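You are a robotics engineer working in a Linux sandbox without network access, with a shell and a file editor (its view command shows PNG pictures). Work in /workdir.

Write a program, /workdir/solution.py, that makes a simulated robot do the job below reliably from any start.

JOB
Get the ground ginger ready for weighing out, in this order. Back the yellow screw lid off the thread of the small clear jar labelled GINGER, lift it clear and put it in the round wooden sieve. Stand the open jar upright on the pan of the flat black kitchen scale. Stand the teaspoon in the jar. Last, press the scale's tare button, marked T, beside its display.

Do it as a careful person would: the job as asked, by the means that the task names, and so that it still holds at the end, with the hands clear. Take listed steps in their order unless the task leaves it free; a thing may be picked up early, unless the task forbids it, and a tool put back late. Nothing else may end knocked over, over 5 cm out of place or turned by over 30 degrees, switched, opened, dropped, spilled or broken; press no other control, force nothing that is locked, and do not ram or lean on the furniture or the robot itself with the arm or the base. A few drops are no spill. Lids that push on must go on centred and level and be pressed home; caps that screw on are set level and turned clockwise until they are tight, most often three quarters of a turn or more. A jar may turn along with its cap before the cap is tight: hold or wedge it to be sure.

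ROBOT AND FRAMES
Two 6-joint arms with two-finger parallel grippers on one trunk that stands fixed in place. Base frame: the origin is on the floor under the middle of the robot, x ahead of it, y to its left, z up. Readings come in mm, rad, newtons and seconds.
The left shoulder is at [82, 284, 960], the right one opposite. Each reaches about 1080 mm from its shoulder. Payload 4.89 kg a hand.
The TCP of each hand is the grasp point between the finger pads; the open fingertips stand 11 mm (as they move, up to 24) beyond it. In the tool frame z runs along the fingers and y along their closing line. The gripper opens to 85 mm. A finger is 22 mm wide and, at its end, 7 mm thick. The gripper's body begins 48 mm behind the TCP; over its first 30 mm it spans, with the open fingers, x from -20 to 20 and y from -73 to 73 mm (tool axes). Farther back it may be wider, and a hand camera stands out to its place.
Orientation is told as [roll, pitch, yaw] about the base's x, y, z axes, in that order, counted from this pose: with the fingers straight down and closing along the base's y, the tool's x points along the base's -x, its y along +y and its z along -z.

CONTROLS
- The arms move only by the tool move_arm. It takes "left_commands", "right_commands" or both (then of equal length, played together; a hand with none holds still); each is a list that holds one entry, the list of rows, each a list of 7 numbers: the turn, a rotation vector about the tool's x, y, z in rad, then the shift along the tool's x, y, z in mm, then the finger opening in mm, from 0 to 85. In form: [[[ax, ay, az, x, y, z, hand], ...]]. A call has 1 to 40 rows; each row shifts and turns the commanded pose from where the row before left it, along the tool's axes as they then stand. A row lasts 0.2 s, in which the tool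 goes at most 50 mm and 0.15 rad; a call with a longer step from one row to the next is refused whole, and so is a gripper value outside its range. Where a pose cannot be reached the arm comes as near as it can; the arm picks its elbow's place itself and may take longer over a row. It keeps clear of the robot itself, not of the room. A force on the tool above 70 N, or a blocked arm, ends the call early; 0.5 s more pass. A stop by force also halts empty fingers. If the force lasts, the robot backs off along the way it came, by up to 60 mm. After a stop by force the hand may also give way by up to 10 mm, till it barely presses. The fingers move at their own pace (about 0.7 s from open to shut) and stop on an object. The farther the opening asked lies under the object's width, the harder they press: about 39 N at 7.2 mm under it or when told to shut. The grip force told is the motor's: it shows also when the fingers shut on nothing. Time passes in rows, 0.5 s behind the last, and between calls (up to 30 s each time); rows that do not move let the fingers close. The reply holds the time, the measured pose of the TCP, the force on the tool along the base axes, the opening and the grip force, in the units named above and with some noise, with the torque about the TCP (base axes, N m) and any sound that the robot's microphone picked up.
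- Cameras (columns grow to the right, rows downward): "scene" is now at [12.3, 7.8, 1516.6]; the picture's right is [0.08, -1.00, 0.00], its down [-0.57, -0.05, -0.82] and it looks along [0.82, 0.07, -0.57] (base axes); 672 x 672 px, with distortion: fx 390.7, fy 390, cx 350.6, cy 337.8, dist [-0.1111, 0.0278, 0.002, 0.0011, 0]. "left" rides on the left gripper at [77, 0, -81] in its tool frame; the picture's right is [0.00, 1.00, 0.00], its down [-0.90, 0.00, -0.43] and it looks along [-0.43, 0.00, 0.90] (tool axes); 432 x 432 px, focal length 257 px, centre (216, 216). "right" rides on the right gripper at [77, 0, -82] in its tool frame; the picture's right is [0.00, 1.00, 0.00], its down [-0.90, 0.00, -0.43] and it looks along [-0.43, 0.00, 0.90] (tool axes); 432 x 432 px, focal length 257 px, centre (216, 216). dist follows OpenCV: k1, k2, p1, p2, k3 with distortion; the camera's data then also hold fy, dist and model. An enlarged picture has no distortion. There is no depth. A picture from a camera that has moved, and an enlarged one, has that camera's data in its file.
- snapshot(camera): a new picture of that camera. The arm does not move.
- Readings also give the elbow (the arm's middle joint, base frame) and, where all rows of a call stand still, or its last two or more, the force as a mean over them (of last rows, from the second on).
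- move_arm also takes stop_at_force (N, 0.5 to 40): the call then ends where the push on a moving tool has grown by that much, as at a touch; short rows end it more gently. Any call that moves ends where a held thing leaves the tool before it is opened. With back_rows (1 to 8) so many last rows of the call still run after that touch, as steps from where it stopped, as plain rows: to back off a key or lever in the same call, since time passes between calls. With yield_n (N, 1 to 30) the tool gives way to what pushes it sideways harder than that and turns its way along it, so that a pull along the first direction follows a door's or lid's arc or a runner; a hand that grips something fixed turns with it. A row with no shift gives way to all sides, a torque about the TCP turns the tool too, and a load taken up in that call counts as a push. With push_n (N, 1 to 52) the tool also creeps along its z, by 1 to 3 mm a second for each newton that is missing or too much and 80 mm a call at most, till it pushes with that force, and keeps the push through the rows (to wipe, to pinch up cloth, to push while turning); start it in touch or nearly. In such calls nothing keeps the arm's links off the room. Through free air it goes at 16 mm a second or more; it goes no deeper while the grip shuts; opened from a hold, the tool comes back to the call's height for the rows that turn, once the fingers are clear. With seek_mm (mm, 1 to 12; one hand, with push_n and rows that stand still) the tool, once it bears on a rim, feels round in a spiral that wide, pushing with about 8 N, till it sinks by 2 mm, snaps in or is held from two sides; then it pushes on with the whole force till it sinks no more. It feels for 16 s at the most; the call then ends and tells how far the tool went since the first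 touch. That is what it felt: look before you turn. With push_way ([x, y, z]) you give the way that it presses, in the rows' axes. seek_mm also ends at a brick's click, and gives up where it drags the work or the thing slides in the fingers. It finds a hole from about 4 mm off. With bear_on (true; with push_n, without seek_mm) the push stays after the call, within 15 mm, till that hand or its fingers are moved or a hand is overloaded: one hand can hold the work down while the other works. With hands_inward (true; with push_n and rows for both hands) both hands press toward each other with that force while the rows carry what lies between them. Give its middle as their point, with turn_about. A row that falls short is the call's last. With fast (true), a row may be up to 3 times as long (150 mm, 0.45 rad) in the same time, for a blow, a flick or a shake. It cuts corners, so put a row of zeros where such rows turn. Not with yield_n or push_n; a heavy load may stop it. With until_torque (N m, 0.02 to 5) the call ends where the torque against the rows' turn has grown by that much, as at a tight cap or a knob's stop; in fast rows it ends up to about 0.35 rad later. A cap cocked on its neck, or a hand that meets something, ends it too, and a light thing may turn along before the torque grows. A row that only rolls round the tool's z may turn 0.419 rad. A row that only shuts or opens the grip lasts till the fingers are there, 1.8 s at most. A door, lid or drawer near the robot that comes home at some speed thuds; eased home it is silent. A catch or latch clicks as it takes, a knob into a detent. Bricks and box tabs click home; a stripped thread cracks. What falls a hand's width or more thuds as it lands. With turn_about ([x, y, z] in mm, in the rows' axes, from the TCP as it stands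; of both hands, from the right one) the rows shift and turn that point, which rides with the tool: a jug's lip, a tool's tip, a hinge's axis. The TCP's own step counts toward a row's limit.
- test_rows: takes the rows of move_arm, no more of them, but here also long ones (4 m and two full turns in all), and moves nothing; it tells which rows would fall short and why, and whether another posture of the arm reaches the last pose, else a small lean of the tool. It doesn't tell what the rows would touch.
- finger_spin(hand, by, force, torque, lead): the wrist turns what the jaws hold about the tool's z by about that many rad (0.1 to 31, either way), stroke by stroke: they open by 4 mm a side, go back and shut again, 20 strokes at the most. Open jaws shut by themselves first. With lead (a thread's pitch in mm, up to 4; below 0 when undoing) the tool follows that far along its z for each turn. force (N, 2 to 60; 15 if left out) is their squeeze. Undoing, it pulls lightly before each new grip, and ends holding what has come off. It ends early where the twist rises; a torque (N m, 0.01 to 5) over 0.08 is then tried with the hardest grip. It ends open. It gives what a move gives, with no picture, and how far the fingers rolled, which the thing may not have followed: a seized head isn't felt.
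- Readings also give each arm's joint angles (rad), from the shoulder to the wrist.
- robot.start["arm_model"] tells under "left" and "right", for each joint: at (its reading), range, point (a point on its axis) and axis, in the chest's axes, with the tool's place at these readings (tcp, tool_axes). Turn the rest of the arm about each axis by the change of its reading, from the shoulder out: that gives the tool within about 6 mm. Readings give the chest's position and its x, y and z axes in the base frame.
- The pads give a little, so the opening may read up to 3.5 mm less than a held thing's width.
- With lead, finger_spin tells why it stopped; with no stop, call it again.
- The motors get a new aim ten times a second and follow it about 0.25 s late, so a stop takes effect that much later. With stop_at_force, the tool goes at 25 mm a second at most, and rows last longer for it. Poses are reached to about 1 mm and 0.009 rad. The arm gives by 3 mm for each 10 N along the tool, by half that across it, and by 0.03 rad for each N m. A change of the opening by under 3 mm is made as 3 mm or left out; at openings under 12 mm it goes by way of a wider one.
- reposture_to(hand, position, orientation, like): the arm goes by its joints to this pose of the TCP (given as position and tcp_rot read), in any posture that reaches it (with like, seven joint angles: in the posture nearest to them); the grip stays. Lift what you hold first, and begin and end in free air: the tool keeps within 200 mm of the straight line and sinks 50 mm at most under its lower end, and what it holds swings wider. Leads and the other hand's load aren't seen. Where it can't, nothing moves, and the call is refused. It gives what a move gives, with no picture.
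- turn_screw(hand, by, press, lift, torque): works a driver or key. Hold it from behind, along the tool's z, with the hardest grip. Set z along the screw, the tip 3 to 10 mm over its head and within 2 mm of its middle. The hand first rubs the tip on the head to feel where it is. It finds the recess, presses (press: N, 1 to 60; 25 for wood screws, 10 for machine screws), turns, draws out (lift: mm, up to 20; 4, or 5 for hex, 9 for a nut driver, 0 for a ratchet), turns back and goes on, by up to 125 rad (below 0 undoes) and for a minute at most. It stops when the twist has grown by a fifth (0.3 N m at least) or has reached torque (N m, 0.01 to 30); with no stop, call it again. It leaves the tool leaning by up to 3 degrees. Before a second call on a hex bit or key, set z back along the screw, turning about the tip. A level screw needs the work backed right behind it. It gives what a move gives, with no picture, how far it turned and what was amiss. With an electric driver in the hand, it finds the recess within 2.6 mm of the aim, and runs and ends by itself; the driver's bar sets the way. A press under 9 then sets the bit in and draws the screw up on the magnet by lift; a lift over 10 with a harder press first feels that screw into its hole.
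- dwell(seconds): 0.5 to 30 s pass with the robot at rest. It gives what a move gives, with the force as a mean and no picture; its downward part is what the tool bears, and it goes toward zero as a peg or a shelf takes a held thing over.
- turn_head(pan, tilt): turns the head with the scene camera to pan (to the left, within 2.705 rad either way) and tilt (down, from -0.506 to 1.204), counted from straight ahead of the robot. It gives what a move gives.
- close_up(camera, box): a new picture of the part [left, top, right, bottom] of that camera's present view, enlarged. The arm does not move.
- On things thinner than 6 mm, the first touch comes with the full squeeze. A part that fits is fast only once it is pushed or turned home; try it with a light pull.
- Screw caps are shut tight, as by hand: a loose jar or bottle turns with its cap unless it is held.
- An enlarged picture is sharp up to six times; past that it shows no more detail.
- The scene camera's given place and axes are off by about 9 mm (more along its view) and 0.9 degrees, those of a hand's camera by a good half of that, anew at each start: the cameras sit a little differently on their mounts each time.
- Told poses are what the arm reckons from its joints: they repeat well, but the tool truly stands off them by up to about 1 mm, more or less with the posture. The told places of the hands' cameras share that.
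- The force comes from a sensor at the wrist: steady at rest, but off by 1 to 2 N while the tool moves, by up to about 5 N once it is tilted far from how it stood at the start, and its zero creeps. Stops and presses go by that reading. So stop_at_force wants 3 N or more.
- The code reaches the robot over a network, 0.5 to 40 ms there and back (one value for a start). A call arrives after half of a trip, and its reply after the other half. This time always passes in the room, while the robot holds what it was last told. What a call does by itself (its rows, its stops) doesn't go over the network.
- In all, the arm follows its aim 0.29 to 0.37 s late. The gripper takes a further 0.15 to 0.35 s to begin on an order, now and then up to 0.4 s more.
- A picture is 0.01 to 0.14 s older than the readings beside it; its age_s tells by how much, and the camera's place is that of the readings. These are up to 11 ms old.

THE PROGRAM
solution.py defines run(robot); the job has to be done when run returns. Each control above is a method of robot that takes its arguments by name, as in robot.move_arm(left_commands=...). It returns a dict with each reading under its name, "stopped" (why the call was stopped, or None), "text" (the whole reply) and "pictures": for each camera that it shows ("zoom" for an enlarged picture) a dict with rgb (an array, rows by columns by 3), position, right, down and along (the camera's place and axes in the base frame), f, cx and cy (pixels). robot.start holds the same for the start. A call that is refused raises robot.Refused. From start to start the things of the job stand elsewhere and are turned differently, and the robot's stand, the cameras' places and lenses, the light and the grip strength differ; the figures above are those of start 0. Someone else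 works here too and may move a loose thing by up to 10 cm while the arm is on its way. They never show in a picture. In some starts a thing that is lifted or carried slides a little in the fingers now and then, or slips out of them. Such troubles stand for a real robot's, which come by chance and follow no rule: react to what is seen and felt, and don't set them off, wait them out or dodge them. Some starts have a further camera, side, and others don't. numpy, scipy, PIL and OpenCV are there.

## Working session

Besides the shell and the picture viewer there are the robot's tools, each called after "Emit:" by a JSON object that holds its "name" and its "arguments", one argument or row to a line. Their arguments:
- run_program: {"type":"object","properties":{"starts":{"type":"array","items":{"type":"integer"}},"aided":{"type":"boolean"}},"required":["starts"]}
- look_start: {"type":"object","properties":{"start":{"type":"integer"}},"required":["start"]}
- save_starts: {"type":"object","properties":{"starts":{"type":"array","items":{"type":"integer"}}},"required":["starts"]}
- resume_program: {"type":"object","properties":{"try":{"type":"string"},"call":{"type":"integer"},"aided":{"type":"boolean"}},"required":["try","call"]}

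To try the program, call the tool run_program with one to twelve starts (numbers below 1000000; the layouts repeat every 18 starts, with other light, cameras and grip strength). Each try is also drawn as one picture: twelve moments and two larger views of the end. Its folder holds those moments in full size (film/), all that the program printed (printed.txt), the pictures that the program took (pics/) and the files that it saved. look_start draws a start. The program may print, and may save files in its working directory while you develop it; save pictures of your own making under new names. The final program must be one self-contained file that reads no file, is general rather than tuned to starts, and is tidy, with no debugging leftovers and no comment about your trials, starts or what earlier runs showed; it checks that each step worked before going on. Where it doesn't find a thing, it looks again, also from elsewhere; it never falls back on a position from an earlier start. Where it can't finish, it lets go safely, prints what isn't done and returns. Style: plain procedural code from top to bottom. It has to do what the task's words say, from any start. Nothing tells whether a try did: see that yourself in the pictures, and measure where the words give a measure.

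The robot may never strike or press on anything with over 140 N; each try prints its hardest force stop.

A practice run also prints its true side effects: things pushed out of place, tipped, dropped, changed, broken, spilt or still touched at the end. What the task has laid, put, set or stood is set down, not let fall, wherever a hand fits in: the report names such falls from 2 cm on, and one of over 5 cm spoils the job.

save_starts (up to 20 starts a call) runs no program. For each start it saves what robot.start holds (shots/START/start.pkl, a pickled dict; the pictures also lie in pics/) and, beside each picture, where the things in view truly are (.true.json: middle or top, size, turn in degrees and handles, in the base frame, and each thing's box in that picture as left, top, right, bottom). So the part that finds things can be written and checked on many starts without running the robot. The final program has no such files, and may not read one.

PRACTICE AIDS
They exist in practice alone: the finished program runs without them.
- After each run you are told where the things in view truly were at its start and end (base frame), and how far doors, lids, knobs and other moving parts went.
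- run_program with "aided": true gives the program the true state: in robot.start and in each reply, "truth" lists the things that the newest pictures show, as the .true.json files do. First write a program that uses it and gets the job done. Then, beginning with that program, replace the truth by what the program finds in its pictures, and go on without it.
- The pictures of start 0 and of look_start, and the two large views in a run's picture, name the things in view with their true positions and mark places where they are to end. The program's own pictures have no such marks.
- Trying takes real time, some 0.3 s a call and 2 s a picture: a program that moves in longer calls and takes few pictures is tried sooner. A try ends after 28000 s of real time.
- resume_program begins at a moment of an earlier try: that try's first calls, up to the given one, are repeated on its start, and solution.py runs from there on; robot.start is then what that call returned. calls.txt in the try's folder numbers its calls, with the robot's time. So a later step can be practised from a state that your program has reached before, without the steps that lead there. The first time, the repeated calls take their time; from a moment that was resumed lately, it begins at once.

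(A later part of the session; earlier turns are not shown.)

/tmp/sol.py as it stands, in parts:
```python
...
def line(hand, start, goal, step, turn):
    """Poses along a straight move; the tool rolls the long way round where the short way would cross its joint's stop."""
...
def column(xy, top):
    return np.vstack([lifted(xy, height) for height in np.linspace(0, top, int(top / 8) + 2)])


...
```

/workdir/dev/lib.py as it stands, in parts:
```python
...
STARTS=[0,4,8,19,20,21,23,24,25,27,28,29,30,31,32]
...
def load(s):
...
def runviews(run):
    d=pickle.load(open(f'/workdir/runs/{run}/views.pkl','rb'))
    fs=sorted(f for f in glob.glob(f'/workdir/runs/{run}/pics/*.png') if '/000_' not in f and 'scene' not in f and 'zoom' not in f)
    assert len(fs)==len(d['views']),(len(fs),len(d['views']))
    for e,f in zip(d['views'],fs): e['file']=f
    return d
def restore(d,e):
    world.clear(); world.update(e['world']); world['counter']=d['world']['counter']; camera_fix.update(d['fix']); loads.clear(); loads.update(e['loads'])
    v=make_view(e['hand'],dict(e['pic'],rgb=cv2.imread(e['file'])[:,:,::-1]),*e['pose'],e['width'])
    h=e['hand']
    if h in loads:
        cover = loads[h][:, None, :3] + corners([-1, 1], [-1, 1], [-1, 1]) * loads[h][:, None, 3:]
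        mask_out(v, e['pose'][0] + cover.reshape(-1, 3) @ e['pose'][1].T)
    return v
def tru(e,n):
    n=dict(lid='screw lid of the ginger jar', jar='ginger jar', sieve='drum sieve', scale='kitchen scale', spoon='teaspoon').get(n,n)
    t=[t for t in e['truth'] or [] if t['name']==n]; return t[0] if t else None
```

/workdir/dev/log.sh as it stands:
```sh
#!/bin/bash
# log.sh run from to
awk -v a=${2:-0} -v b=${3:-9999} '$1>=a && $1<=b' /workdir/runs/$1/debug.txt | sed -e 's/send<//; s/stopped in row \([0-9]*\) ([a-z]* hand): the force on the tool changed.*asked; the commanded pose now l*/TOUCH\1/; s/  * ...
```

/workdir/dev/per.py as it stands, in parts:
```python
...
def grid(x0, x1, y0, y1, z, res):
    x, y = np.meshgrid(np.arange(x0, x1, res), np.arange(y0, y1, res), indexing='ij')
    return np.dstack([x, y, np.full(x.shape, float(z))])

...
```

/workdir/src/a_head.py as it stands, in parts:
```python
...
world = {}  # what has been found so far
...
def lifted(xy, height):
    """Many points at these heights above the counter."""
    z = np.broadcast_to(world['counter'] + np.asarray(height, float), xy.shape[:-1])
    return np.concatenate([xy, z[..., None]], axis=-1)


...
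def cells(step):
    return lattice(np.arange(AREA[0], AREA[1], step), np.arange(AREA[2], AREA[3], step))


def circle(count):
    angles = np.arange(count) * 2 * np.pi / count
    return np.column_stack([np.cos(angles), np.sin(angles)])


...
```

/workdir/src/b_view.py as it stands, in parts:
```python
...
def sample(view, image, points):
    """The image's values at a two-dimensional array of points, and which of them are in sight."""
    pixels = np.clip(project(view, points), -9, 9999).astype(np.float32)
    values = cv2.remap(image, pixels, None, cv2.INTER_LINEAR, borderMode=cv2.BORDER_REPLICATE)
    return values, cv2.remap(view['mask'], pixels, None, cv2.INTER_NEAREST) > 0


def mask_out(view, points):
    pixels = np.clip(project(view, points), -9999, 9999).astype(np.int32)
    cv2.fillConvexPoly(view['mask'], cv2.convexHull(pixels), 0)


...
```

```bash
cd /workdir; cat src/g_job.py; cat dev/debug.py dev/build.sh
```

```text
# ---------------------------------------------------------------- the job

def survey(robot):
    """Look over the counter with both hands, set up their cameras and find everything."""
    move(robot, 'left', (at((600, 340), 330), tool(15, 0)))
    views = [look(robot, 'left')]
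    orientation = Rotation.from_matrix(tool(10, 45, 180) @ DOWN).as_euler('xyz')
    now.update(robot.reposture_to(hand='right', position=at((570, -260), 320).tolist(), orientation=orientation.tolist(),
                                  like=WRIST_UP))
    views.append(look(robot, 'right'))
    for xy, height, angles in (((700, -120), 250, (40, 45, 230)), ((600, -40), 270, (35, 60, 165))):
        move(robot, 'right', (at(xy, height), tool(*angles)))
        views.append(look(robot, 'right'))
    move(robot, 'right', (at((520, -300), 300), tool(10, 60, 180)))
    for xy, height, angles in (((690, 260), 290, (-75, 0)), ((700, 130), 250, (-170, -25)), ((800, 280), 260, (-165, -35))):
        move(robot, 'left', (at(xy, height), tool(*angles)))
        views.append(look(robot, 'left'))
    calibrate(views)
    take_stock(robot, views)


def take_stock(robot, views):
    fan = find_fan(views)
    if fan is not None:
        world['fan'] = fan
    for name in ('lid', 'sieve', 'scale', 'spoon'):
        found = FINDERS[name](views)
        if found is not None:
            world[name] = found
        else:
            search(robot, name)
        if name == 'lid':
            for view in views:
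                mask_out(view, column(world['lid'][:2] + circle(16) * (JAR_RADIUS + 3), LID_TOP + 2))
    map_clutter(views)


def side_grip(xy, base, heading):
    """The right hand's pose round the jar."""
    return at(xy, base + 52), tool(heading, 72, 180)


def lid_grip(xy, heading):
    """The left hand's pose on the lid, straight from above."""
    return at(xy, LID_TOP + 4), tool(heading, 0, 180)


def opening_headings(xy):
    """Headings for the right hand on the jar and the middle of the left hand's strokes; None where they have no room."""
    room = obstacles('lid')

    def gap(headings):
        right = side_grip(xy, 0, headings[0])
        strokes = [lid_grip(xy, headings[1] + turn) for turn in (-STROKE / 2, STROKE / 2)]
        left = [raised(strokes[0], 60), *strokes, raised(strokes[1], 35)]
        return min(clearance('right', [backed(right, 120), right], room, 85, other=PARKED) + 6,
                   clearance('left', left, room, 80, other=right) + 6)

    straight = outward('right', xy)
    return choose([(straight + turn, straight + turn + more) for turn in (0, 10, -10, 20, -20, 30) for more in (0, 12)],
                  gap, wanted=10, least=8)


def top_grips(xy, height):
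    """The left hand's poses from above on something round, the most upright first."""
    return [(at(xy, height), tool(outward('left', xy) + turn, pitch, 180))
            for pitch in (0, 12, 22, 32, 42) for turn in (30, 55, -30, 15, -55, 80, -80, -15)]


def jar_points(xy, base, top):
    return np.vstack([lifted(xy[:2] + circle(10) * (JAR_RADIUS - 8), base + height) for height in np.linspace(8, top - 8, 5)])


def carry_route(hand, goal, room, heights):
    """Up, across and down to a pose, as low as there is room for."""
    start = pose(hand)
    routes = [[raised(start, height), (np.r_[goal[0][:2], start[0][2] + height], goal[1])] for height in heights]
    return choose(routes, lambda route: clearance(hand, route, room), wanted=15, least=-15)


def bring_jar_closer(robot):
    """With the left hand, move the shut jar to a bare spot where both hands can work on it."""
    room = obstacles('lid')
    spots = world['bare'][room.query(lifted(world['bare'], 10))[0] > JAR_RADIUS + 20]
    spots = spots[(np.linalg.norm(spots - world['sieve'], axis=1) > SIEVE_RADIUS + 100) & (floor_under(spots) == 0)]
    spots = spots[np.maximum(*(np.linalg.norm(spots - SHOULDER[hand][:2], axis=1) - reach for hand, reach in (('left', 790), ('right', 950)))) < 0]
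    cost = np.linalg.norm(spots - world['lid'][:2], axis=1) - 2 * np.minimum(room.query(lifted(spots, 10))[0], 90)
    spot = next((spot for spot in spots[np.argsort(cost)][:200:4] if opening_headings(spot) is not None), None)
    if spot is None:
        raise Failed('there is no free spot where both hands reach the jar')
    shift = np.r_[spot - world['lid'][:2], 0]
    goal = choose(top_grips(world['lid'], LID_TOP - 14), lambda goal: clearance(
        'left', [backed(goal, 110), goal, raised(goal, 50), (goal[0] + shift + 50 * UP, goal[1]), (goal[0] + shift, goal[1]),
                 backed((goal[0] + shift, goal[1]), 110)], room, 85), least=-15)
    if goal is None:
        raise Failed('the jar is out of reach')
    grip(robot, 'left', 85)
    goal = close_in(robot, 'left', 'lid', goal, (110, 70, 40, 0))
    if goal is None:
        return
    move(robot, 'left', goal)
    try:
        if abs(grip(robot, 'left', 0) - 2 * JAR_RADIUS) < 6:
            hold('left', jar_points(world['lid'], 0, LID_TOP), 8)
            goal = np.r_[spot - world['lid'][:2], 0] + pose('left')[0], goal[1]
            for end in carry_route('left', goal, room, (30, 50, 80, 120)) or ():
                move(robot, 'left', end, 20)
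            set_down(robot, 'left', goal)
    except Slipped:
        pass
    world['lid'][:2] = (pose('left')[0])[:2]
    grip(robot, 'left', 85)
    move(robot, 'left', backed(pose('left'), 110), 20)
    seen = find_lid([look(robot, 'left')], world['lid'])
    if seen is None:
        search(robot, 'lid')
    else:
        world['lid'] = seen


def take_jar(robot, name, heading, watcher=None):
    """Close the right hand round the jar; False if it has to be planned again."""
    grip(robot, 'right', 85)
    base = world['jar'][2] if name == 'jar' else 0
    goal = close_in(robot, 'right', name, side_grip(world[name], base, heading), (120, 85, 55, 25, 0), watcher)
    if goal is None:
        return False
    move(robot, 'right', goal)
    if abs(grip(robot, 'right', 0) - 2 * JAR_RADIUS) < 6:
        hold('right', jar_points(pose('right')[0], base, JAR_HEIGHT), 8)
        return True
    let_go(robot, 'right')
    search(robot, name)
    return False


def let_go(robot, hand, width=85, distance=120):
    """Open the fingers and back away along them."""
    grip(robot, hand, width)
    move(robot, hand, backed(pose(hand), distance), 20)


def unscrew_lid(robot):
    for _ in range(8):
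        headings = opening_headings(world['lid'])
        if headings is None:
            rest(robot, 'right')
            bring_jar_closer(robot)
            continue
        rest(robot, 'left')
        if take_jar(robot, 'lid', headings[0]):
            break
    else:
        raise Failed('the jar could not be taken hold of')
    start = lid_grip(world['lid'], headings[1] - STROKE / 2)
    travel(robot, 'left', raised(start, 45))
    if move(robot, 'left', start, touch=10):
        raise Failed('the left hand does not get onto the lid')
    end = start[0], tool(headings[1] + STROKE / 2, 0, 180)
    for stroke in range(16):
        if abs(grip(robot, 'left', 0) - 2 * LID_RADIUS) > 6:
            raise Failed('the left hand does not get a grip on the lid')
        move(robot, 'left', (pose('left')[0], end[1]))
        if stroke >= 2 and not move(robot, 'left', raised(pose('left'), 7), 1.5, touch=6):
            break
        grip(robot, 'left', 80)
        move(robot, 'left', start)
    else:
        raise Failed('the lid does not come off its thread')
    world['jar'] = np.r_[world['lid'][:2], 0]
    hold('left', lifted(pose('left')[0][:2] + circle(10) * (LID_RADIUS - 8), pose('left')[0][2] - world['counter'] - 11), 8)


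def pick_up_lid(robot):
    """Pick the lid up from where it has fallen; False if it has to be planned again."""
    room = obstacles('lid')
    goal = choose(top_grips(world['lid'], world['lid'][2] + 6),
                  lambda goal: clearance('left', [backed(goal, 90), goal, raised(goal, 30)], room, 85), least=-15)
    if goal is None:
        raise Failed('the lid lies out of reach')
    grip(robot, 'left', 85)
    goal = close_in(robot, 'left', 'lid', goal, (90, 55, 25))
    if goal is None:
        return False
    move(robot, 'left', goal, 4, touch=5)
    if abs(grip(robot, 'left', 0) - 2 * LID_RADIUS) < 6:
        hold('left', lifted(world['lid'][:2] + circle(10) * (LID_RADIUS - 8), world['lid'][2] - 7), 8)
        return True
    let_go(robot, 'left', distance=90)
    search(robot, 'lid')
    return False


def lower_lid_into_sieve(robot):
    """Lay the held lid on the sieve's mesh; False if it has to be planned again."""
    room = obstacles()
    options = []
    for _, axes in top_grips(world['sieve'], 0):
        lid = loads['left'][:, :3] @ axes.T
        options.append((at(world['sieve'] - lid.mean(axis=0)[:2], SIEVE_FLOOR + 7 - lid[:, 2].min()), axes))
    goal = choose(options, lambda goal: clearance('left', [backed(goal, 130), goal], room, 80), least=-15)
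    if goal is None:
        raise Failed('the sieve is out of reach')
    goal = close_in(robot, 'left', 'sieve', goal, (130, 95, 65))
    if goal is None:
        return False
    set_down(robot, 'left', goal)
    if pose('left')[0][2] > goal[0][2] + 22:
        move(robot, 'left', backed(goal, 130), 20)
        return False
    let_go(robot, 'left', 80, 130)
    return True


def lay_lid_in_sieve(robot):
    for _ in range(10):
        try:
            if 'left' not in loads and not pick_up_lid(robot):
                continue
            if 'lid' in world:
                del world['lid']
                move(robot, 'left', raised(pose('left'), 28), 10)
            if not lower_lid_into_sieve(robot):
                continue
        except Slipped:
            grip(robot, 'left', 85)
        world['lid'] = np.r_[pose('left')[0][:2], 0]
        view = look(robot, 'left')
        lid, sieve = find_lid([view]), find_sieve([view], world['sieve'])
        if lid is None or sieve is None:
            search(robot, 'sieve')
            search(robot, 'lid')
        else:
            world.update(lid=lid, sieve=sieve)
        if apart(world['lid'], world['sieve']) < SIEVE_RADIUS - LID_RADIUS + 5:
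            return
        if 'right' in loads:
            let_go(robot, 'right')
            rest(robot, 'right')
    raise Failed('the lid does not get into the sieve')


def carry_jar_to_pan(robot):
    room = obstacles('jar', 'scale')
    base = world['jar'][2]
    for _ in range(4):
        pan = placed(world['scale'], PAN)
        goal = choose([side_grip(pan, SCALE_HEIGHT, outward('right', pan) + turn) for turn in (0, 10, -10, 20, 30)],
                      lambda goal: clearance('right', [raised(goal, 25), goal, backed(goal, 120)], room, 85, other=PARKED), least=-15)
        if goal is None:
            raise Failed('the scale is out of reach')
        height = goal[0][2] - pose('right')[0][2]
        route = carry_route('right', goal, room, height + np.array([22, 40, 70]))
        if route is None:
            raise Failed('there is no free way for the jar')
        for end in route:
            move(robot, 'right', end, 15)
        seen = find_scale([look(robot, 'left')], world['scale'])
        if seen is None or not differ(seen, world['scale']):
            break
        world['scale'] = seen
    set_down(robot, 'right', goal)


def stand_jar_on_scale(robot):
    for _ in range(8):
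        if 'right' not in loads:
            search(robot, 'jar')
            if apart(world['jar'], placed(world['scale'], PAN)) < 28:
                return
            look_down_at(robot, at(world['jar'], GINGER_DEPTH), 330)
            room = obstacles('jar')
            straight = outward('right', world['jar'])
            heading = choose(straight + np.array([0, 10, -10, 20, -20, 30]), lambda heading: clearance(
                'right', [backed(side_grip(world['jar'], world['jar'][2], heading), back) for back in (120, 0)], room, 85), 5, -10)
            if heading is None:
                raise Failed('the open jar is out of reach')
            if not take_jar(robot, 'jar', heading, 'left'):
                continue
        pan = placed(world['scale'], PAN)
        seen = find_scale([look_down_at(robot, at(pan, 0), 400, side_grip(pan, 70, outward('right', pan)))], world['scale'])
        if seen is not None:
            world['scale'] = seen
        try:
            carry_jar_to_pan(robot)
        except Slipped:
            pass
        world['jar'] = np.r_[pose('right')[0][:2], SCALE_HEIGHT]
        let_go(robot, 'right')
        rest(robot, 'right')
    raise Failed('the jar does not get onto the pan')


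def spoon_grip(spoon, along, lean, skew=0):
    """The left hand's pose with its fingertips down beside the handle, leaning away from the bowl."""
    axes = tool(spoon[2] + 180 + skew, -lean)
    tips = at(placed(spoon, [along, 0]), floor_under(spoon) + FINGER_HALF * abs(axes[2, 0]))
    return tips - axes[:, 2] * fingertip(30), axes


def spoon_grips(along, leans):
    room = obstacles('spoon', *(['scale'] if floor_under(world['spoon']) else []))
    return choose([spoon_grip(world['spoon'], along, lean, skew) for skew in (0, 12, -12) for lean in leans],
                  lambda goal: clearance('left', [backed(goal, 90), goal, raised(goal, 40)], room, 30), wanted=8, least=-20)


def pick_up_spoon(robot, goal):
    """Pinch the spoon's handle and lift it; False if it has to be planned again."""
    grip(robot, 'left', 30)
    goal = close_in(robot, 'left', 'spoon', goal, (90, 60, 35, 12))
    if goal is None:
        return False
    move(robot, 'left', raised(goal, -5), 2, touch=4)
    if not 2.5 < grip(robot, 'left', 0) < 13:
        let_go(robot, 'left', 30, 90)
        search(robot, 'spoon')
        return False
    position, axes = pose('left')
    spoon = world.pop('spoon')
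    towards_bowl = np.cross(UP, axes[:, 1])[:2]
    middle = position[:2] + towards_bowl * ((spoon[:2] - position[:2]) @ towards_bowl)
    hold('left', lifted(middle + np.linspace(-58, 58, 11)[:, None] * towards_bowl, floor_under(spoon) + 8), 12)
    move(robot, 'left', raised(pose('left'), 40), 10)
    return True


def lay_spoon_closer(robot):
    """Move the spoon, held anyhow, to a bare spot where it can be taken the right way."""
    room = obstacles('spoon')
    goal = spoon_grips(SPOON_NECK, (0, 15, -15, 25, -25, -35, -45))
    if goal is None:
        raise Failed('the spoon is out of reach')
    lean = np.degrees(np.arcsin(goal[1][:, 2] @ way(world['spoon'][2])))
    spots = world['bare'][np.linalg.norm(world['bare'] - SHOULDER['left'][:2], axis=1) < 740]
    spots = spots[(np.linalg.norm(spots - world['sieve'], axis=1) > SIEVE_RADIUS) & (floor_under(spots) == 0)]
    spots = spots[np.argsort(-room.query(lifted(spots, 5))[0])][:60:3]
    places = [np.r_[spot, outward('left', spot) + turn] for spot in spots for turn in (120, -120, 80, -80, 40, -40)]
    place = choose(places, lambda place: min(
        room.query(lifted(placed(place, [[-70, 0], [0, 0], [70, 0]]), 5))[0].min() - 15,
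        *(clearance('left', [backed(end, 90), end], room, 30) for end in (spoon_grip(place, SPOON_NECK, lean), spoon_grip(place, SPOON_PINCH, 25)))))
    if place is None:
        raise Failed('there is no free spot for the spoon')
    if pick_up_spoon(robot, goal):
        goal = spoon_grip(place, SPOON_NECK, lean)
        travel(robot, 'left', raised(goal, 30))
        set_down(robot, 'left', goal)
        let_go(robot, 'left', 30, 90)
        world['spoon'] = place


def lower_spoon_into_jar(robot, before):
    """Stand the held spoon in the jar, bowl down; False if it has to be planned again."""
    ends = loads['left'][[0, -1], :3]
    towards_bowl = (ends[1] - ends[0]) / np.linalg.norm(ends[1] - ends[0])
    tip = ends[1] + 12 * towards_bowl
    pitch = np.degrees(np.arctan2(towards_bowl[0], towards_bowl[2]))
    room, foot = obstacles('jar', 'scale'), at(world['jar'], world['jar'][2] + 22)
    options = [tool(outward('left', foot) + turn, pitch) for turn in (0, -15, 15, -30, 30)]
    goal = choose([(foot - axes @ tip, axes) for axes in options],
                  lambda goal: clearance('left', [raised(goal, 115), goal, backed(goal, 100)], room, 30))
    if goal is None:
        raise Failed('the spoon cannot be brought over the jar')
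    travel(robot, 'left', raised(goal, 115))
    look(robot, 'left')
    across = np.outer(np.arange(-50, 51, 2), way(bearing(foot - before['place']) + 90))
    if likeness(before, look(robot, 'right'), foot + across[:, None] + np.outer(np.arange(-22, 40, 2), UP)) < 0.7:
        return False
    move(robot, 'left', goal, touch=4)
    if pose('left')[0][2] > goal[0][2] + 25:
        move(robot, 'left', raised(goal, 115), 20)
        return False
    let_go(robot, 'left', 24, 100)
    return True


def stand_spoon_in_jar(robot):
    before = look(robot, 'right')
    for _ in range(10):
        try:
            if 'left' not in loads:
                goal = spoon_grips(SPOON_PINCH, (25, 32, 18))
                if goal is None or placed(world['spoon'], [SPOON_PINCH, 0])[0] < world['edge']:
                    lay_spoon_closer(robot)
                    continue
                if not pick_up_spoon(robot, goal):
                    continue
            if not lower_spoon_into_jar(robot, before):
                stand_jar_on_scale(robot)
                before = look(robot, 'right')
                continue
        except Slipped:
            pass
        lost_at = pose('left')[0]
        grip(robot, 'left', 85)
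        view = look_down_at(robot, at(world['jar'], GINGER_DEPTH), 300)
        if find_spoon([view], world['jar']) is None and likeness(before, look(robot, 'right'), display_points()) < 0.8:
            return
        search(robot, 'spoon', lost_at)
    raise Failed('the spoon does not get into the jar')


def press_tare(robot):
    rest(robot, 'left')
    grip(robot, 'right', 0)
    for attempt in range(6):
        button, room = placed(world['scale'], BUTTON), obstacles('scale')
        options = [tool(outward('right', button) + turn, pitch, 180) for pitch in (35, 45) for turn in (0, -15, 15, 30)]
        goal = choose([(at(button, SCALE_HEIGHT + 3) - axes @ [-9, 0, 23], axes) for axes in options],
                      lambda goal: clearance('right', [backed(goal, 110), goal], room, 1))
        if goal is None:
            raise Failed('the tare button is out of reach')
        goal = close_in(robot, 'right', 'scale', goal, (110,))
        if goal is None:
            continue
        move(robot, 'right', raised(goal, 12), 20)
        move(robot, 'right', raised(goal, -10), 1.5, touch=6 + attempt)
        move(robot, 'right', raised(goal, 12), 10)
        move(robot, 'right', backed(goal, 110), 20)
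        if writing_width(look(robot, 'right')) < 33:
            return
    raise Failed('the display does not show 0 g')


def withdraw(robot):
    """Set down whatever is still held, let go and take both hands away."""
    for hand in ('left', 'right'):
        try:
            if hand in loads:
                move(robot, hand, raised(pose(hand), -300), touch=5)
            if opening[hand] == 0 and now[hand + '_width'] > 3:
                let_go(robot, hand, distance=60)
            rest(robot, hand)
        except (Failed, robot.Refused) as trouble:
            print(f'The {hand} hand stays where it is: {trouble}.')


def run(robot):
    now.update(robot.start)
    world['counter'] = 900.0  # a worktop's usual height, until it is measured
    for hand in ('left', 'right'):
        camera_fix[hand], opening[hand] = np.zeros(6), 85
    steps = [(survey, 'find the things'), (unscrew_lid, 'unscrew the lid'), (lay_lid_in_sieve, 'put the lid in the sieve'),
             (stand_jar_on_scale, 'stand the jar on the scale'), (stand_spoon_in_jar, 'stand the spoon in the jar'),
             (press_tare, 'press the tare button')]
    for number, (step, words) in enumerate(steps):
        try:
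            step(robot)
        except (Failed, robot.Refused) as trouble:
            print(f'Not done: {", ".join(words for _, words in steps[number:])} ({trouble}).')
            break
        print(f'Done: {words}.')
    withdraw(robot)


# ===== development wrapper (not part of the final program)
import pickle as _pk, traceback as _tb, sys as _sys, copy as _copy
np.set_printoptions(precision=1, suppress=True, linewidth=200)
_LOG, _VIEWS, _N = [], [], [0]
def _log(*a):
    _LOG.append('%3d %6.1f ' % (_N[0], now.get('t', 0)) + ' '.join(str(x) for x in a))
def _where():
    f, names = _sys._getframe(2), []
    while f and f.f_code.co_name not in ('run', '_run'):
        if f.f_code.co_name[0] not in '_<': names.append(f.f_code.co_name)
        f = f.f_back
    return '<'.join(names[:3])
class _Proxy:
    def __init__(s, robot): s._r = robot; s.start = robot.start; s.Refused = robot.Refused
    def __getattr__(s, name):
        def _call(**kw):
            r = getattr(s._r, name)(**kw); _N[0] += 1
            if name != 'snapshot':
                h = 'left' if 'left_commands' in kw or kw.get('hand') == 'left' else 'right'
                heard = [l for l in r['text'].split('\n') if 'heard' in l]
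                _log(h[0].upper(), _where(), np.array(r[h + '_position']), 'F', np.array(r[h + '_force']), 'w', r[h + '_width'], (r['stopped'] or '')[:110], *heard)
            return r
        return _call
_TRUE = dict(lid='screw lid of the ginger jar', jar='ginger jar', sieve='drum sieve', scale='kitchen scale', spoon='teaspoon')
def _wrap_finder(name, fn):
    def _f(views, near=None):
        x = fn(views, near)
        t = [t for t in now.get('truth', []) if t['name'] == _TRUE[name]]
        err = '' if not t else 'true %s tilt %s' % (t[0]['centre'], t[0].get('tilt')) + ('' if x is None else ' err %.1f' % apart(x, t[0]['centre']))
        _log('   find', name, views[0]['hand'], x, ' '.join('%.2f' % v for v in world['score']), err)
        return x
    return _f
for _k in list(FINDERS):
    FINDERS[_k] = globals()['find_' + _k] = _wrap_finder(_k, FINDERS[_k])
_like = likeness
def likeness(*a):
    x = _like(*a); _log('   likeness %.2f' % x); return x
_ww = writing_width
def writing_width(*a):
    x = _ww(*a); _log('   writing %.1f' % x); return x
_look = look
def look(robot, hand):
    v = _look(robot, hand)
    _VIEWS.append(dict(n=_N[0], hand=hand, pic={k: x for k, x in now['pictures'][hand].items() if k != 'rgb'}, pose=pose(hand), width=now[hand + '_width'],
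                       where=_where(), truth=now.get('truth'), loads=_copy.deepcopy(loads), world={k: _copy.deepcopy(x) for k, x in world.items() if k not in ('clutter', 'bare')}))
    return v
_choose = choose
def choose(options, gap, *a, **kw):
    gaps = []
    def _g(o):
        gaps.append(gap(o)); return gaps[-1]
    x = _choose(options, _g, *a, **kw)
    if len(gaps) > 1 or not gaps or gaps[0] < 20: _log('   choose', _where(), 'none' if x is None else '', 'n', len(gaps), 'last %.0f max %.0f' % (gaps[-1], max(gaps)) if gaps else '')
    return x
_run = run
RESUME = None
#RESUME#
def _resume(robot):
    d = _pk.load(open('/workdir/runs/%s/views.pkl' % RESUME[0], 'rb')) if len(RESUME) < 4 else RESUME[3]
    e = [v for v in d['views'] if v['n'] <= RESUME[1]][-1]
    world.update(clutter=d['world']['clutter'], bare=d['world']['bare'], edge=d['world'].get('edge', 570)); world.update(e['world']); world['counter'] = d['world']['counter']
    camera_fix.update(d['fix']); loads.update(e['loads'])
    for h in opening: opening[h] = 0 if h in loads else round(now[h + '_width'])
def run(robot):
    if RESUME:
        globals()['survey'] = _resume
        for k in RESUME[2]: globals()[k] = lambda robot: None
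    try:
        _run(_Proxy(robot))
    except Exception:
        print(_tb.format_exc()[-1500:])
    open('debug.txt', 'w').write('\n'.join(_LOG) + '\n')
    _pk.dump(dict(views=_VIEWS, fix=camera_fix, world=world), open('views.pkl', 'wb'))
#!/bin/bash
cd /workdir
if [ "$1" = final ]; then cat src/*.py | grep -v "world\['score'\]" > solution.py; else cat src/*.py dev/debug.py > solution.py; fi
python -c "import ast;ast.parse(open('solution.py').read())" && wc -l solution.py
```

```bash
cd /workdir; ls runs/013_start8 runs/013_start8/pics | head -40; cat dev/lib.py; cat dev/tile.py; for r in 013_start23 013_start25 013_start30; do dev/log.sh $r 15 24; echo; done
```

```text
runs/013_start8:
calls.txt
debug.txt
film
film.png
pics
printed.txt
solution.py
views.pkl

runs/013_start8/pics:
000_left.json
000_left.png
000_right.json
000_right.png
000_scene.json
000_scene.png
002_left.json
002_left.png
005_right.json
005_right.png
007_right.json
007_right.png
009_right.json
009_right.png
013_left.json
013_left.png
016_left.json
016_left.png
018_left.json
018_left.png
022_left.json
022_left.png
024_left.json
024_left.png
026_left.json
026_left.png
029_left.json
029_left.png
031_left.json
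import glob,pickle,time,sys
_src=''.join(open(f).read() for f in sorted(glob.glob('/workdir/src/*.py')))
open('/tmp/sol.py','w').write(_src)
exec(compile(_src,'/tmp/sol.py','exec'))
STARTS=[0,4,8,19,20,21,23,24,25,27,28,29,30,31,32]
np.set_printoptions(precision=1,suppress=True,linewidth=200)
def load(s):
    log=pickle.load(open(glob.glob(f'/workdir/runs/00[89]_start{s}/log.pkl')[0],'rb'))
    T={}
    for e in log:
        for t in e['truth']: T[t['name']]=t
    world.clear(); world['counter']=900.; camera_fix.update(left=np.zeros(6),right=np.zeros(6))
    V=[dict(make_view(e['hand'],e['pic'],*e['pose'],e['width']),tag=e['tag']) for e in log]
    calibrate(V)
    return V,T
def sc(): return '('+' '.join('%.2f'%x for x in world['score'])+')'
def wrap(a): return (a+180)%360-180
def runviews(run):
    d=pickle.load(open(f'/workdir/runs/{run}/views.pkl','rb'))
    fs=sorted(f for f in glob.glob(f'/workdir/runs/{run}/pics/*.png') if '/000_' not in f and 'scene' not in f and 'zoom' not in f)
    assert len(fs)==len(d['views']),(len(fs),len(d['views']))
    for e,f in zip(d['views'],fs): e['file']=f
    return d
def restore(d,e):
    world.clear(); world.update(e['world']); world['counter']=d['world']['counter']; camera_fix.update(d['fix']); loads.clear(); loads.update(e['loads'])
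    v=make_view(e['hand'],dict(e['pic'],rgb=cv2.imread(e['file'])[:,:,::-1]),*e['pose'],e['width'])
    h=e['hand']
    if h in loads:
        cover = loads[h][:, None, :3] + corners([-1, 1], [-1, 1], [-1, 1]) * loads[h][:, None, 3:]
        mask_out(v, e['pose'][0] + cover.reshape(-1, 3) @ e['pose'][1].T)
    return v
def tru(e,n):
    n=dict(lid='screw lid of the ginger jar', jar='ginger jar', sieve='drum sieve', scale='kitchen scale', spoon='teaspoon').get(n,n)
    t=[t for t in e['truth'] or [] if t['name']==n]; return t[0] if t else None
import sys, cv2, numpy as np, os
out=sys.argv[1]; n=int(sys.argv[2]); sz=int(sys.argv[3]); fs=sys.argv[4:]
ims=[]
for f in fs:
    im=cv2.imread(f); h,w=im.shape[:2]; k=sz/max(h,w)
    im=cv2.resize(im,(int(w*k),int(h*k)),interpolation=cv2.INTER_AREA if k<1 else cv2.INTER_CUBIC)
    c=np.zeros((sz,sz,3),np.uint8); c[:im.shape[0],:im.shape[1]]=im
    lab='/'.join([p for p in f.split('/') if p not in('pics','runs')][-2:])[:-4]
    cv2.putText(c,lab,(4,14),0,0.45,(0,0,0),3);cv2.putText(c,lab,(4,14),0,0.45,(0,255,255),1); ims.append(c)
while len(ims)%n: ims.append(np.zeros((sz,sz,3),np.uint8))
cv2.imwrite(out,np.vstack([np.hstack(ims[i:i+n]) for i in range(0,len(ims),n)]))
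 15 20.4 find lid left [832.7 80.7 103. ] 0.69 1.00 true [832.0, 81.0, 996.0] tilt 0 err 0.8
 15 20.4 find sieve left [930. 230.] 0.60 true [930.0, 230.0, 931.0] tilt 0 err 0.0
 15 20.4 find scale left [750.3 -151.9 359.9] 0.77 0.68 true [750.0, -150.0, 909.0] tilt 0 err 2.0
 15 20.4 find spoon left [617.4 25.4 121.1] 0.82 0.75 true [617.0, 27.0, 907.0] tilt 0 err 1.7
 15 20.4 choose opening_headings<unscrew_lid none n 12 last -inf max -inf
 16 20.4 R move<travel [520.4 -300.1 1199. ] F [0.8 -1.1 -0.7] w 85.1 
 16 27.4 choose opening_headings<bring_jar_closer<unscrew_lid n 1 last 14 max 14
 16 27.4 choose bring_jar_closer<unscrew_lid n 9 last 52 max 52
 17 27.4 L move<travel [810.5 78.6 1095.8] F [0.2 -0.2 0.3] w 85.1 
 18 30.2 find lid left [832.3 80.8 103. ] 0.73 0.97 true [832.0, 81.0, 996.0] tilt 0 err 0.3
 19 30.2 L move<close_in [817.9 78.3 1057. ] F [-0.3 -0.2 0.3] w 85.1 
 20 33.4 find lid left [831.5 80.8 103. ] 0.59 0.78 true [832.0, 81.0, 996.0] tilt 0 err 0.6
 21 33.4 L move<close_in [822.9 79.8 1026.8] F [0. -0.6 1. ] w 85.1 
 22 35.3 find lid left None 0.23 0.30 true [832.0, 81.0, 996.0] tilt 0
 23 35.3 L move<close_in [808.8 78.1 1095.3] F [0.2 -0.2 -0.6] w 85.1 
 24 36.8 find lid left [832.3 81.1 103. ] 0.75 0.98 true [832.0, 81.0, 996.0] tilt 0 err 0.4
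 24 36.8 choose opening_headings<unscrew_lid none n 12 last -inf max -inf
 24 36.8 choose opening_headings<bring_jar_closer<unscrew_lid n 1 last 14 max 14
 24 36.8 choose bring_jar_closer<unscrew_lid n 9 last 52 max 52

 15 21.1 find lid left [819.7 314.9 103. ] 0.72 1.00 true [819.0, 314.0, 996.0] tilt 0 err 1.1
 15 21.1 find sieve left [980.1 330.2] 0.59 true [980.0, 330.0, 931.0] tilt 0 err 0.2
 15 21.1 find scale left [801.2 -51.3 -0.2] 0.78 0.73 true [800.0, -50.0, 909.0] tilt 0 err 1.8
 15 21.1 find spoon left [861.8 101. 175.2] 0.75 0.65 true [858.0, 101.0, 907.0] tilt 0 err 3.8
 15 21.1 choose opening_headings<unscrew_lid none n 12 last -inf max -inf
 15 21.1 choose opening_headings<bring_jar_closer<unscrew_lid n 1 last 14 max 14
 16 21.1 L move<travel [819.6 315.2 1100.2] F [-0.4 0.5 0.6] w 85.1 
 17 28.8 find lid left [820.9 315. 103. ] 0.66 0.98 true [819.0, 314.0, 996.0] tilt 0 err 2.2
 18 28.8 L move<close_in [821.1 315.3 1058.5] F [-0.1 0.7 0.2] w 85.1 
 19 31.2 find lid left [820.1 315.1 103. ] 0.64 0.86 true [819.0, 314.0, 996.0] tilt 0 err 1.6
 20 31.2 L move<close_in [820.5 315.1 1030.3] F [-0.1 0.3 0.6] w 85.1 
 21 33.1 find lid left None 0.53 0.58 true [819.0, 314.0, 996.0] tilt 0
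 22 33.1 L move<close_in [819.8 314.8 1100.1] F [0. 0.6 0.2] w 85.1 
 23 34.6 find lid left [820.1 315. 103. ] 0.70 0.98 true [819.0, 314.0, 996.0] tilt 0 err 1.5
 23 34.6 choose opening_headings<unscrew_lid none n 12 last -inf max -inf
 23 34.6 choose opening_headings<bring_jar_closer<unscrew_lid n 1 last 14 max 14
 24 34.6 find lid left [820.4 315.2 103. ] 0.69 0.99 true [819.0, 314.0, 996.0] tilt 0 err 1.9

 15 20.6 find lid left [870. 85.5 103. ] 0.71 1.00 true [870.0, 86.0, 996.0] tilt 0 err 0.5
 15 20.6 find sieve left [1028.6 276.5] 0.69 true [1030.0, 278.0, 931.0] tilt 0 err 2.0
 15 20.6 find scale left [800.6 -100.6 -0. ] 0.80 0.74 
 15 20.6 find spoon left [721. 162.9 15.9] 0.75 0.68 true [721.0, 163.0, 907.0] tilt 0 err 0.1
 15 20.6 choose opening_headings<unscrew_lid none n 12 last -inf max -inf
 15 20.6 choose opening_headings<bring_jar_closer<unscrew_lid n 1 last 14 max 14
 15 20.6 choose bring_jar_closer<unscrew_lid n 9 last 137 max 137
 16 20.6 L move<travel [847.5 82.4 1095.3] F [0.3 1.2 0.1] w 85.1 
 17 29.4 find lid left [870.6 85.6 103. ] 0.83 1.00 true [870.0, 86.0, 996.0] tilt 0 err 0.7
 18 29.4 L move<close_in [856. 84.2 1057.8] F [0.1 0.8 0.1] w 85.1 
 19 32.6 find lid left [871. 86. 103.] 0.68 0.97 true [870.0, 86.0, 996.0] tilt 0 err 1.0
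 20 32.6 L move<close_in [863. 84.4 1027.3] F [-0.3 1. 0.5] w 85.1 
 21 34.6 find lid left None 0.38 0.58 true [870.0, 86.0, 996.0] tilt 0
 22 34.6 L move<close_in [848.2 82.6 1095.6] F [0.6 0.6 -0.5] w 85.1 
 23 36.2 find lid left [870.4 85.7 103. ] 0.85 1.00 true [870.0, 86.0, 996.0] tilt 0 err 0.5
 23 36.2 choose opening_headings<unscrew_lid none n 12 last -inf max -inf
 23 36.2 choose opening_headings<bring_jar_closer<unscrew_lid n 1 last 14 max 14
 23 36.2 choose bring_jar_closer<unscrew_lid n 9 last 137 max 137
 24 36.2 find lid left [870.5 85.6 103. ] 0.84 1.00 true [870.0, 86.0, 996.0] tilt 0 err 0.6
```

```bash
cd /workdir; cat > dev/t8.py <<'E'
import sys; sys.path.insert(0,'dev')
exec(open('dev/lib.py').read())
ims=[]
for run,ns in (('013_start8',(18,22)),('013_start23',(18,20,22)),('013_start25',(17,19,21))):
    d=runviews(run)
    for e in d['views']:
        if e['n'] in ns:
            v=restore(d,e)
            a=v['rgb'][:,:,::-1].copy(); a[v['mask']==0]//=2
            y=np.dstack([(v['yellow']*255).astype(np.uint8)]*3)
            ims.append(np.vstack([cv2.resize(a,(240,240)),cv2.resize(y,(240,240))]))
cv2.imwrite('dev/t.png',np.hstack(ims))
E
python dev/t8.py
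```

```text
(no output)
```

View /workdir/dev/t.png

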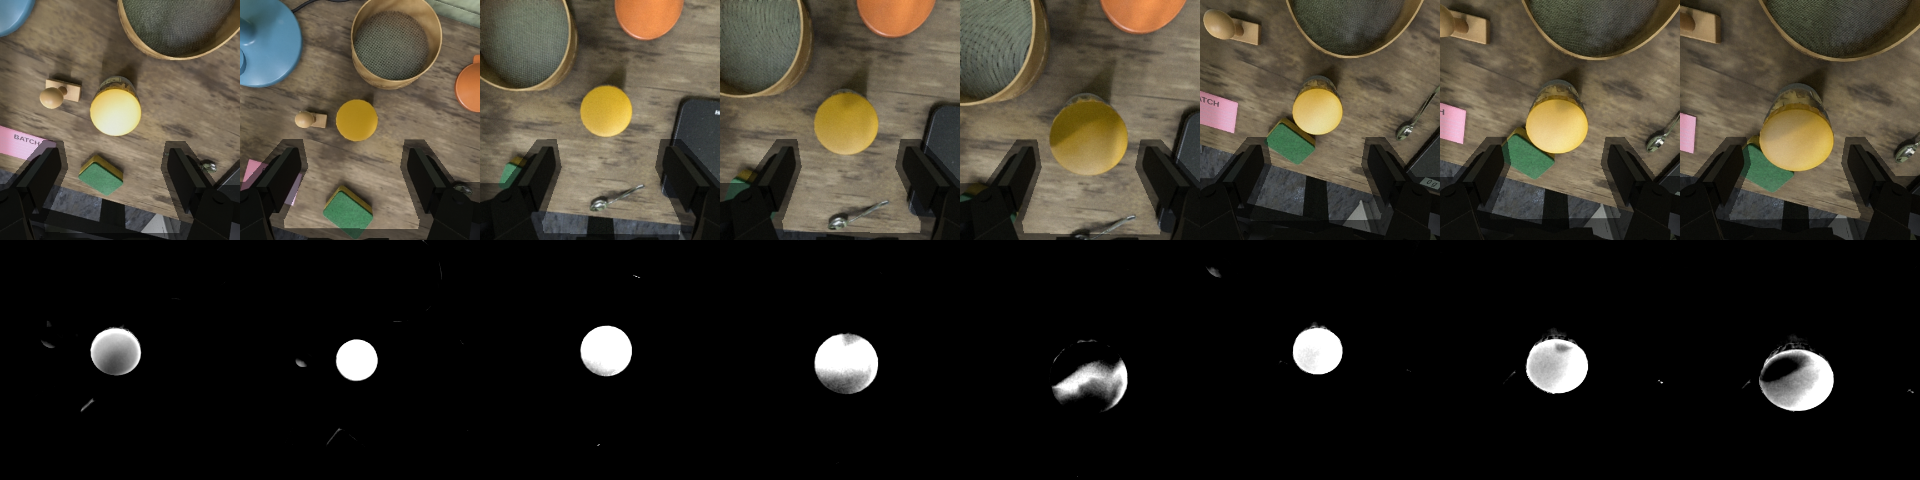

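```bash
cd /workdir; cat > dev/t9.py <<'E'
import sys; sys.path.insert(0,'dev')
exec(open('dev/lib.py').read())
import matplotlib; matplotlib.use('Agg'); import matplotlib.pyplot as plt
def feats(v):
    red, green, blue = cv2.split(np.log(cv2.GaussianBlur(v['rgb'].astype(np.float32), (0, 0), 0.8) + 5))
    col=np.dstack([green - red, green - blue, green])
    values, ok = sample(v, col, lifted(cells(6)[16:100], 0)); values=values[ok]
    wood=world[v['hand']+' wood']
    for radius in (0.12, 0.08, 0.06, 0.06):
        alike = np.linalg.norm((values - wood) * [1, 0.5, 0.1], axis=1) < radius
        if alike.sum() > 50: wood = np.median(values[alike], axis=0)
    return (col-wood).astype(np.float32)
L=[];O=[]
def add(v,c):
    f=feats(v)
    pts=lifted(np.array(c[:2])+np.vstack([circle(30)*r for r in (5,12,20,28)]),103)[None]
    a,ok=sample(v,f,pts); rgb,_=sample(v,v['rgb'],pts)
    L.append(np.c_[a[ok],rgb[ok]])
    m=v['mask'].copy(); w=dict(v,mask=m); mask_out(w,column(np.array(c[:2])+circle(16)*42,108))
    idx=np.argwhere(m>0); idx=idx[np.random.choice(len(idx),1500)]
    O.append(np.c_[f[idx[:,0],idx[:,1]],v['rgb'][idx[:,0],idx[:,1]]])
for s in STARTS:
    V,T=load(s)
    for v in V: add(v,T['screw lid of the ginger jar']['centre'])
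for run in ('013_start8','013_start23','013_start25','013_start30'):
    d=runviews(run)
    for e in d['views'][7:14]:
        add(restore(d,e),tru(e,'lid')['centre'])
L=np.vstack(L);O=np.vstack(O); pickle.dump((L,O),open('/tmp/LO.pkl','wb'))
fig,ax=plt.subplots(1,3,figsize=(18,6))
for a,(i,j) in zip(ax,((2,1),(0,1),(2,0))):
    a.scatter(O[:,i],O[:,j],s=1,c=O[:,3:]/255*0.6); a.scatter(L[:,i],L[:,j],s=1,c='r',alpha=.3); a.set_xlabel('green warm light'.split()[i]); a.set_ylabel('green warm light'.split()[j]); a.grid()
ax[0].set_xlim(-1.5,1.5);ax[2].set_xlim(-1.5,1.5);ax[1].set_xlim(-.8,.5);ax[2].set_ylim(-.8,.5)
plt.tight_layout();plt.savefig('dev/t.png',dpi=90)
E
python dev/t9.py
```

```text
Traceback (most recent call last):
  File "/workdir/dev/t9.py", line 3, in <module>
    import matplotlib; matplotlib.use('Agg'); import matplotlib.pyplot as plt
    ^^^^^^^^^^^^^^^^^
ModuleNotFoundError: No module named 'matplotlib'
```

View /workdir/dev/t.png

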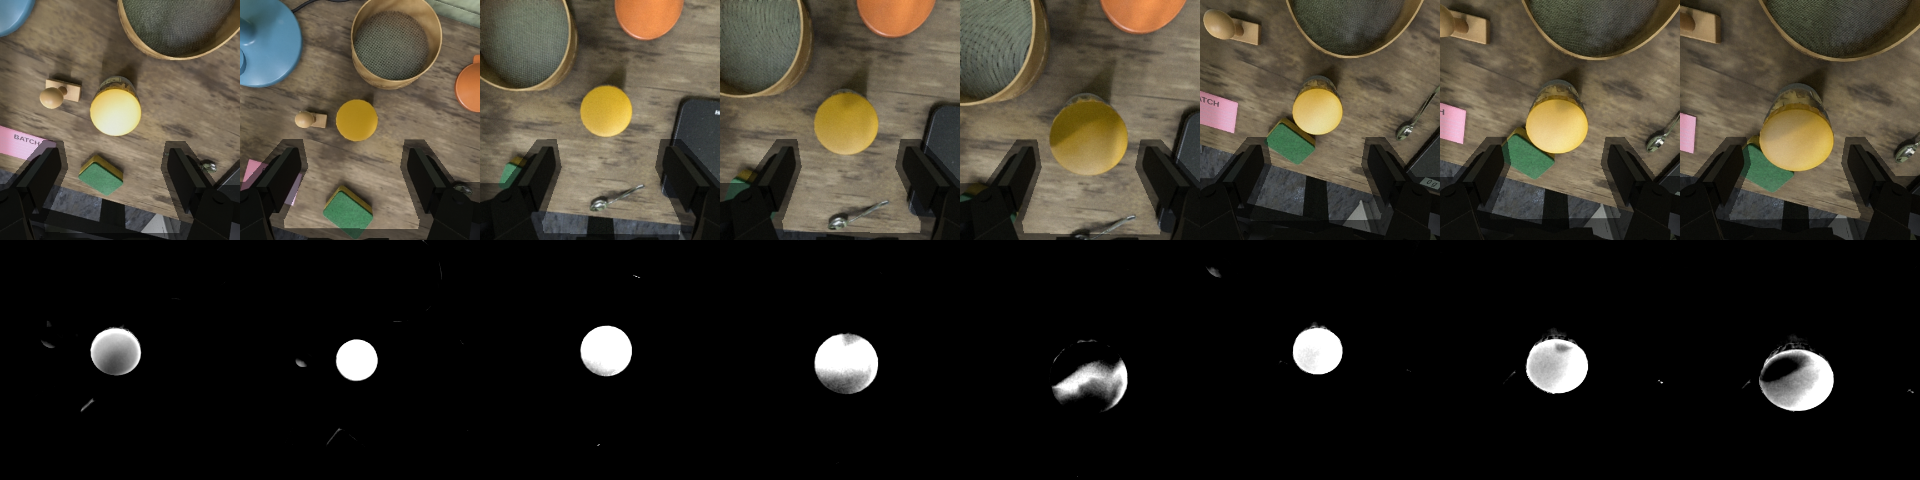

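```bash
cd /workdir; cat > dev/plot.py <<'E'
import numpy as np, cv2
def scatter(sets,xr,yr,size=560,label=''):
    im=np.full((size,size,3),255,np.uint8)
    for g in np.arange(-3,3,0.2):
        x=int((g-xr[0])/(xr[1]-xr[0])*size); y=int(size-(g-yr[0])/(yr[1]-yr[0])*size)
        c=(120,)*3 if abs(g)<1e-6 else (220,)*3
        cv2.line(im,(x,0),(x,size),c); cv2.line(im,(0,y),(size,y),c)
        cv2.putText(im,'%.1f'%g,(x,size-4),0,.3,(0,0,0)); cv2.putText(im,'%.1f'%g,(2,y),0,.3,(0,0,0))
    for x,y,c in sets:
        X=((x-xr[0])/(xr[1]-xr[0])*size).astype(int); Y=(size-(y-yr[0])/(yr[1]-yr[0])*size).astype(int)
        ok=(X>=0)&(X<size)&(Y>=0)&(Y<size)
        im[Y[ok],X[ok]]=c[ok] if np.ndim(c)==2 else c
    cv2.putText(im,label,(30,14),0,.5,(0,0,0))
    return im
E
python - <<'E'
s=open('/workdir/dev/t9.py').read()
s=s.replace("import matplotlib; matplotlib.use('Agg'); import matplotlib.pyplot as plt","from plot import scatter")
s=s[:s.index('fig,ax')]+'''
R=[(-.8,.5),(-1,2),(-1.5,1.5)];N='green warm light'.split()
cv2.imwrite('dev/t.png',np.hstack([scatter([(O[:,i],O[:,j],O[:,:2:-1]*.8),(L[:,i],L[:,j],(255,0,255))],R[i],R[j],label=N[i]+' / '+N[j]) for i,j in ((2,1),(0,1),(2,0))]))
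'''
open('/workdir/dev/t9.py','w').write(s)
E
python dev/t9.py
```

```text
(no output)
```

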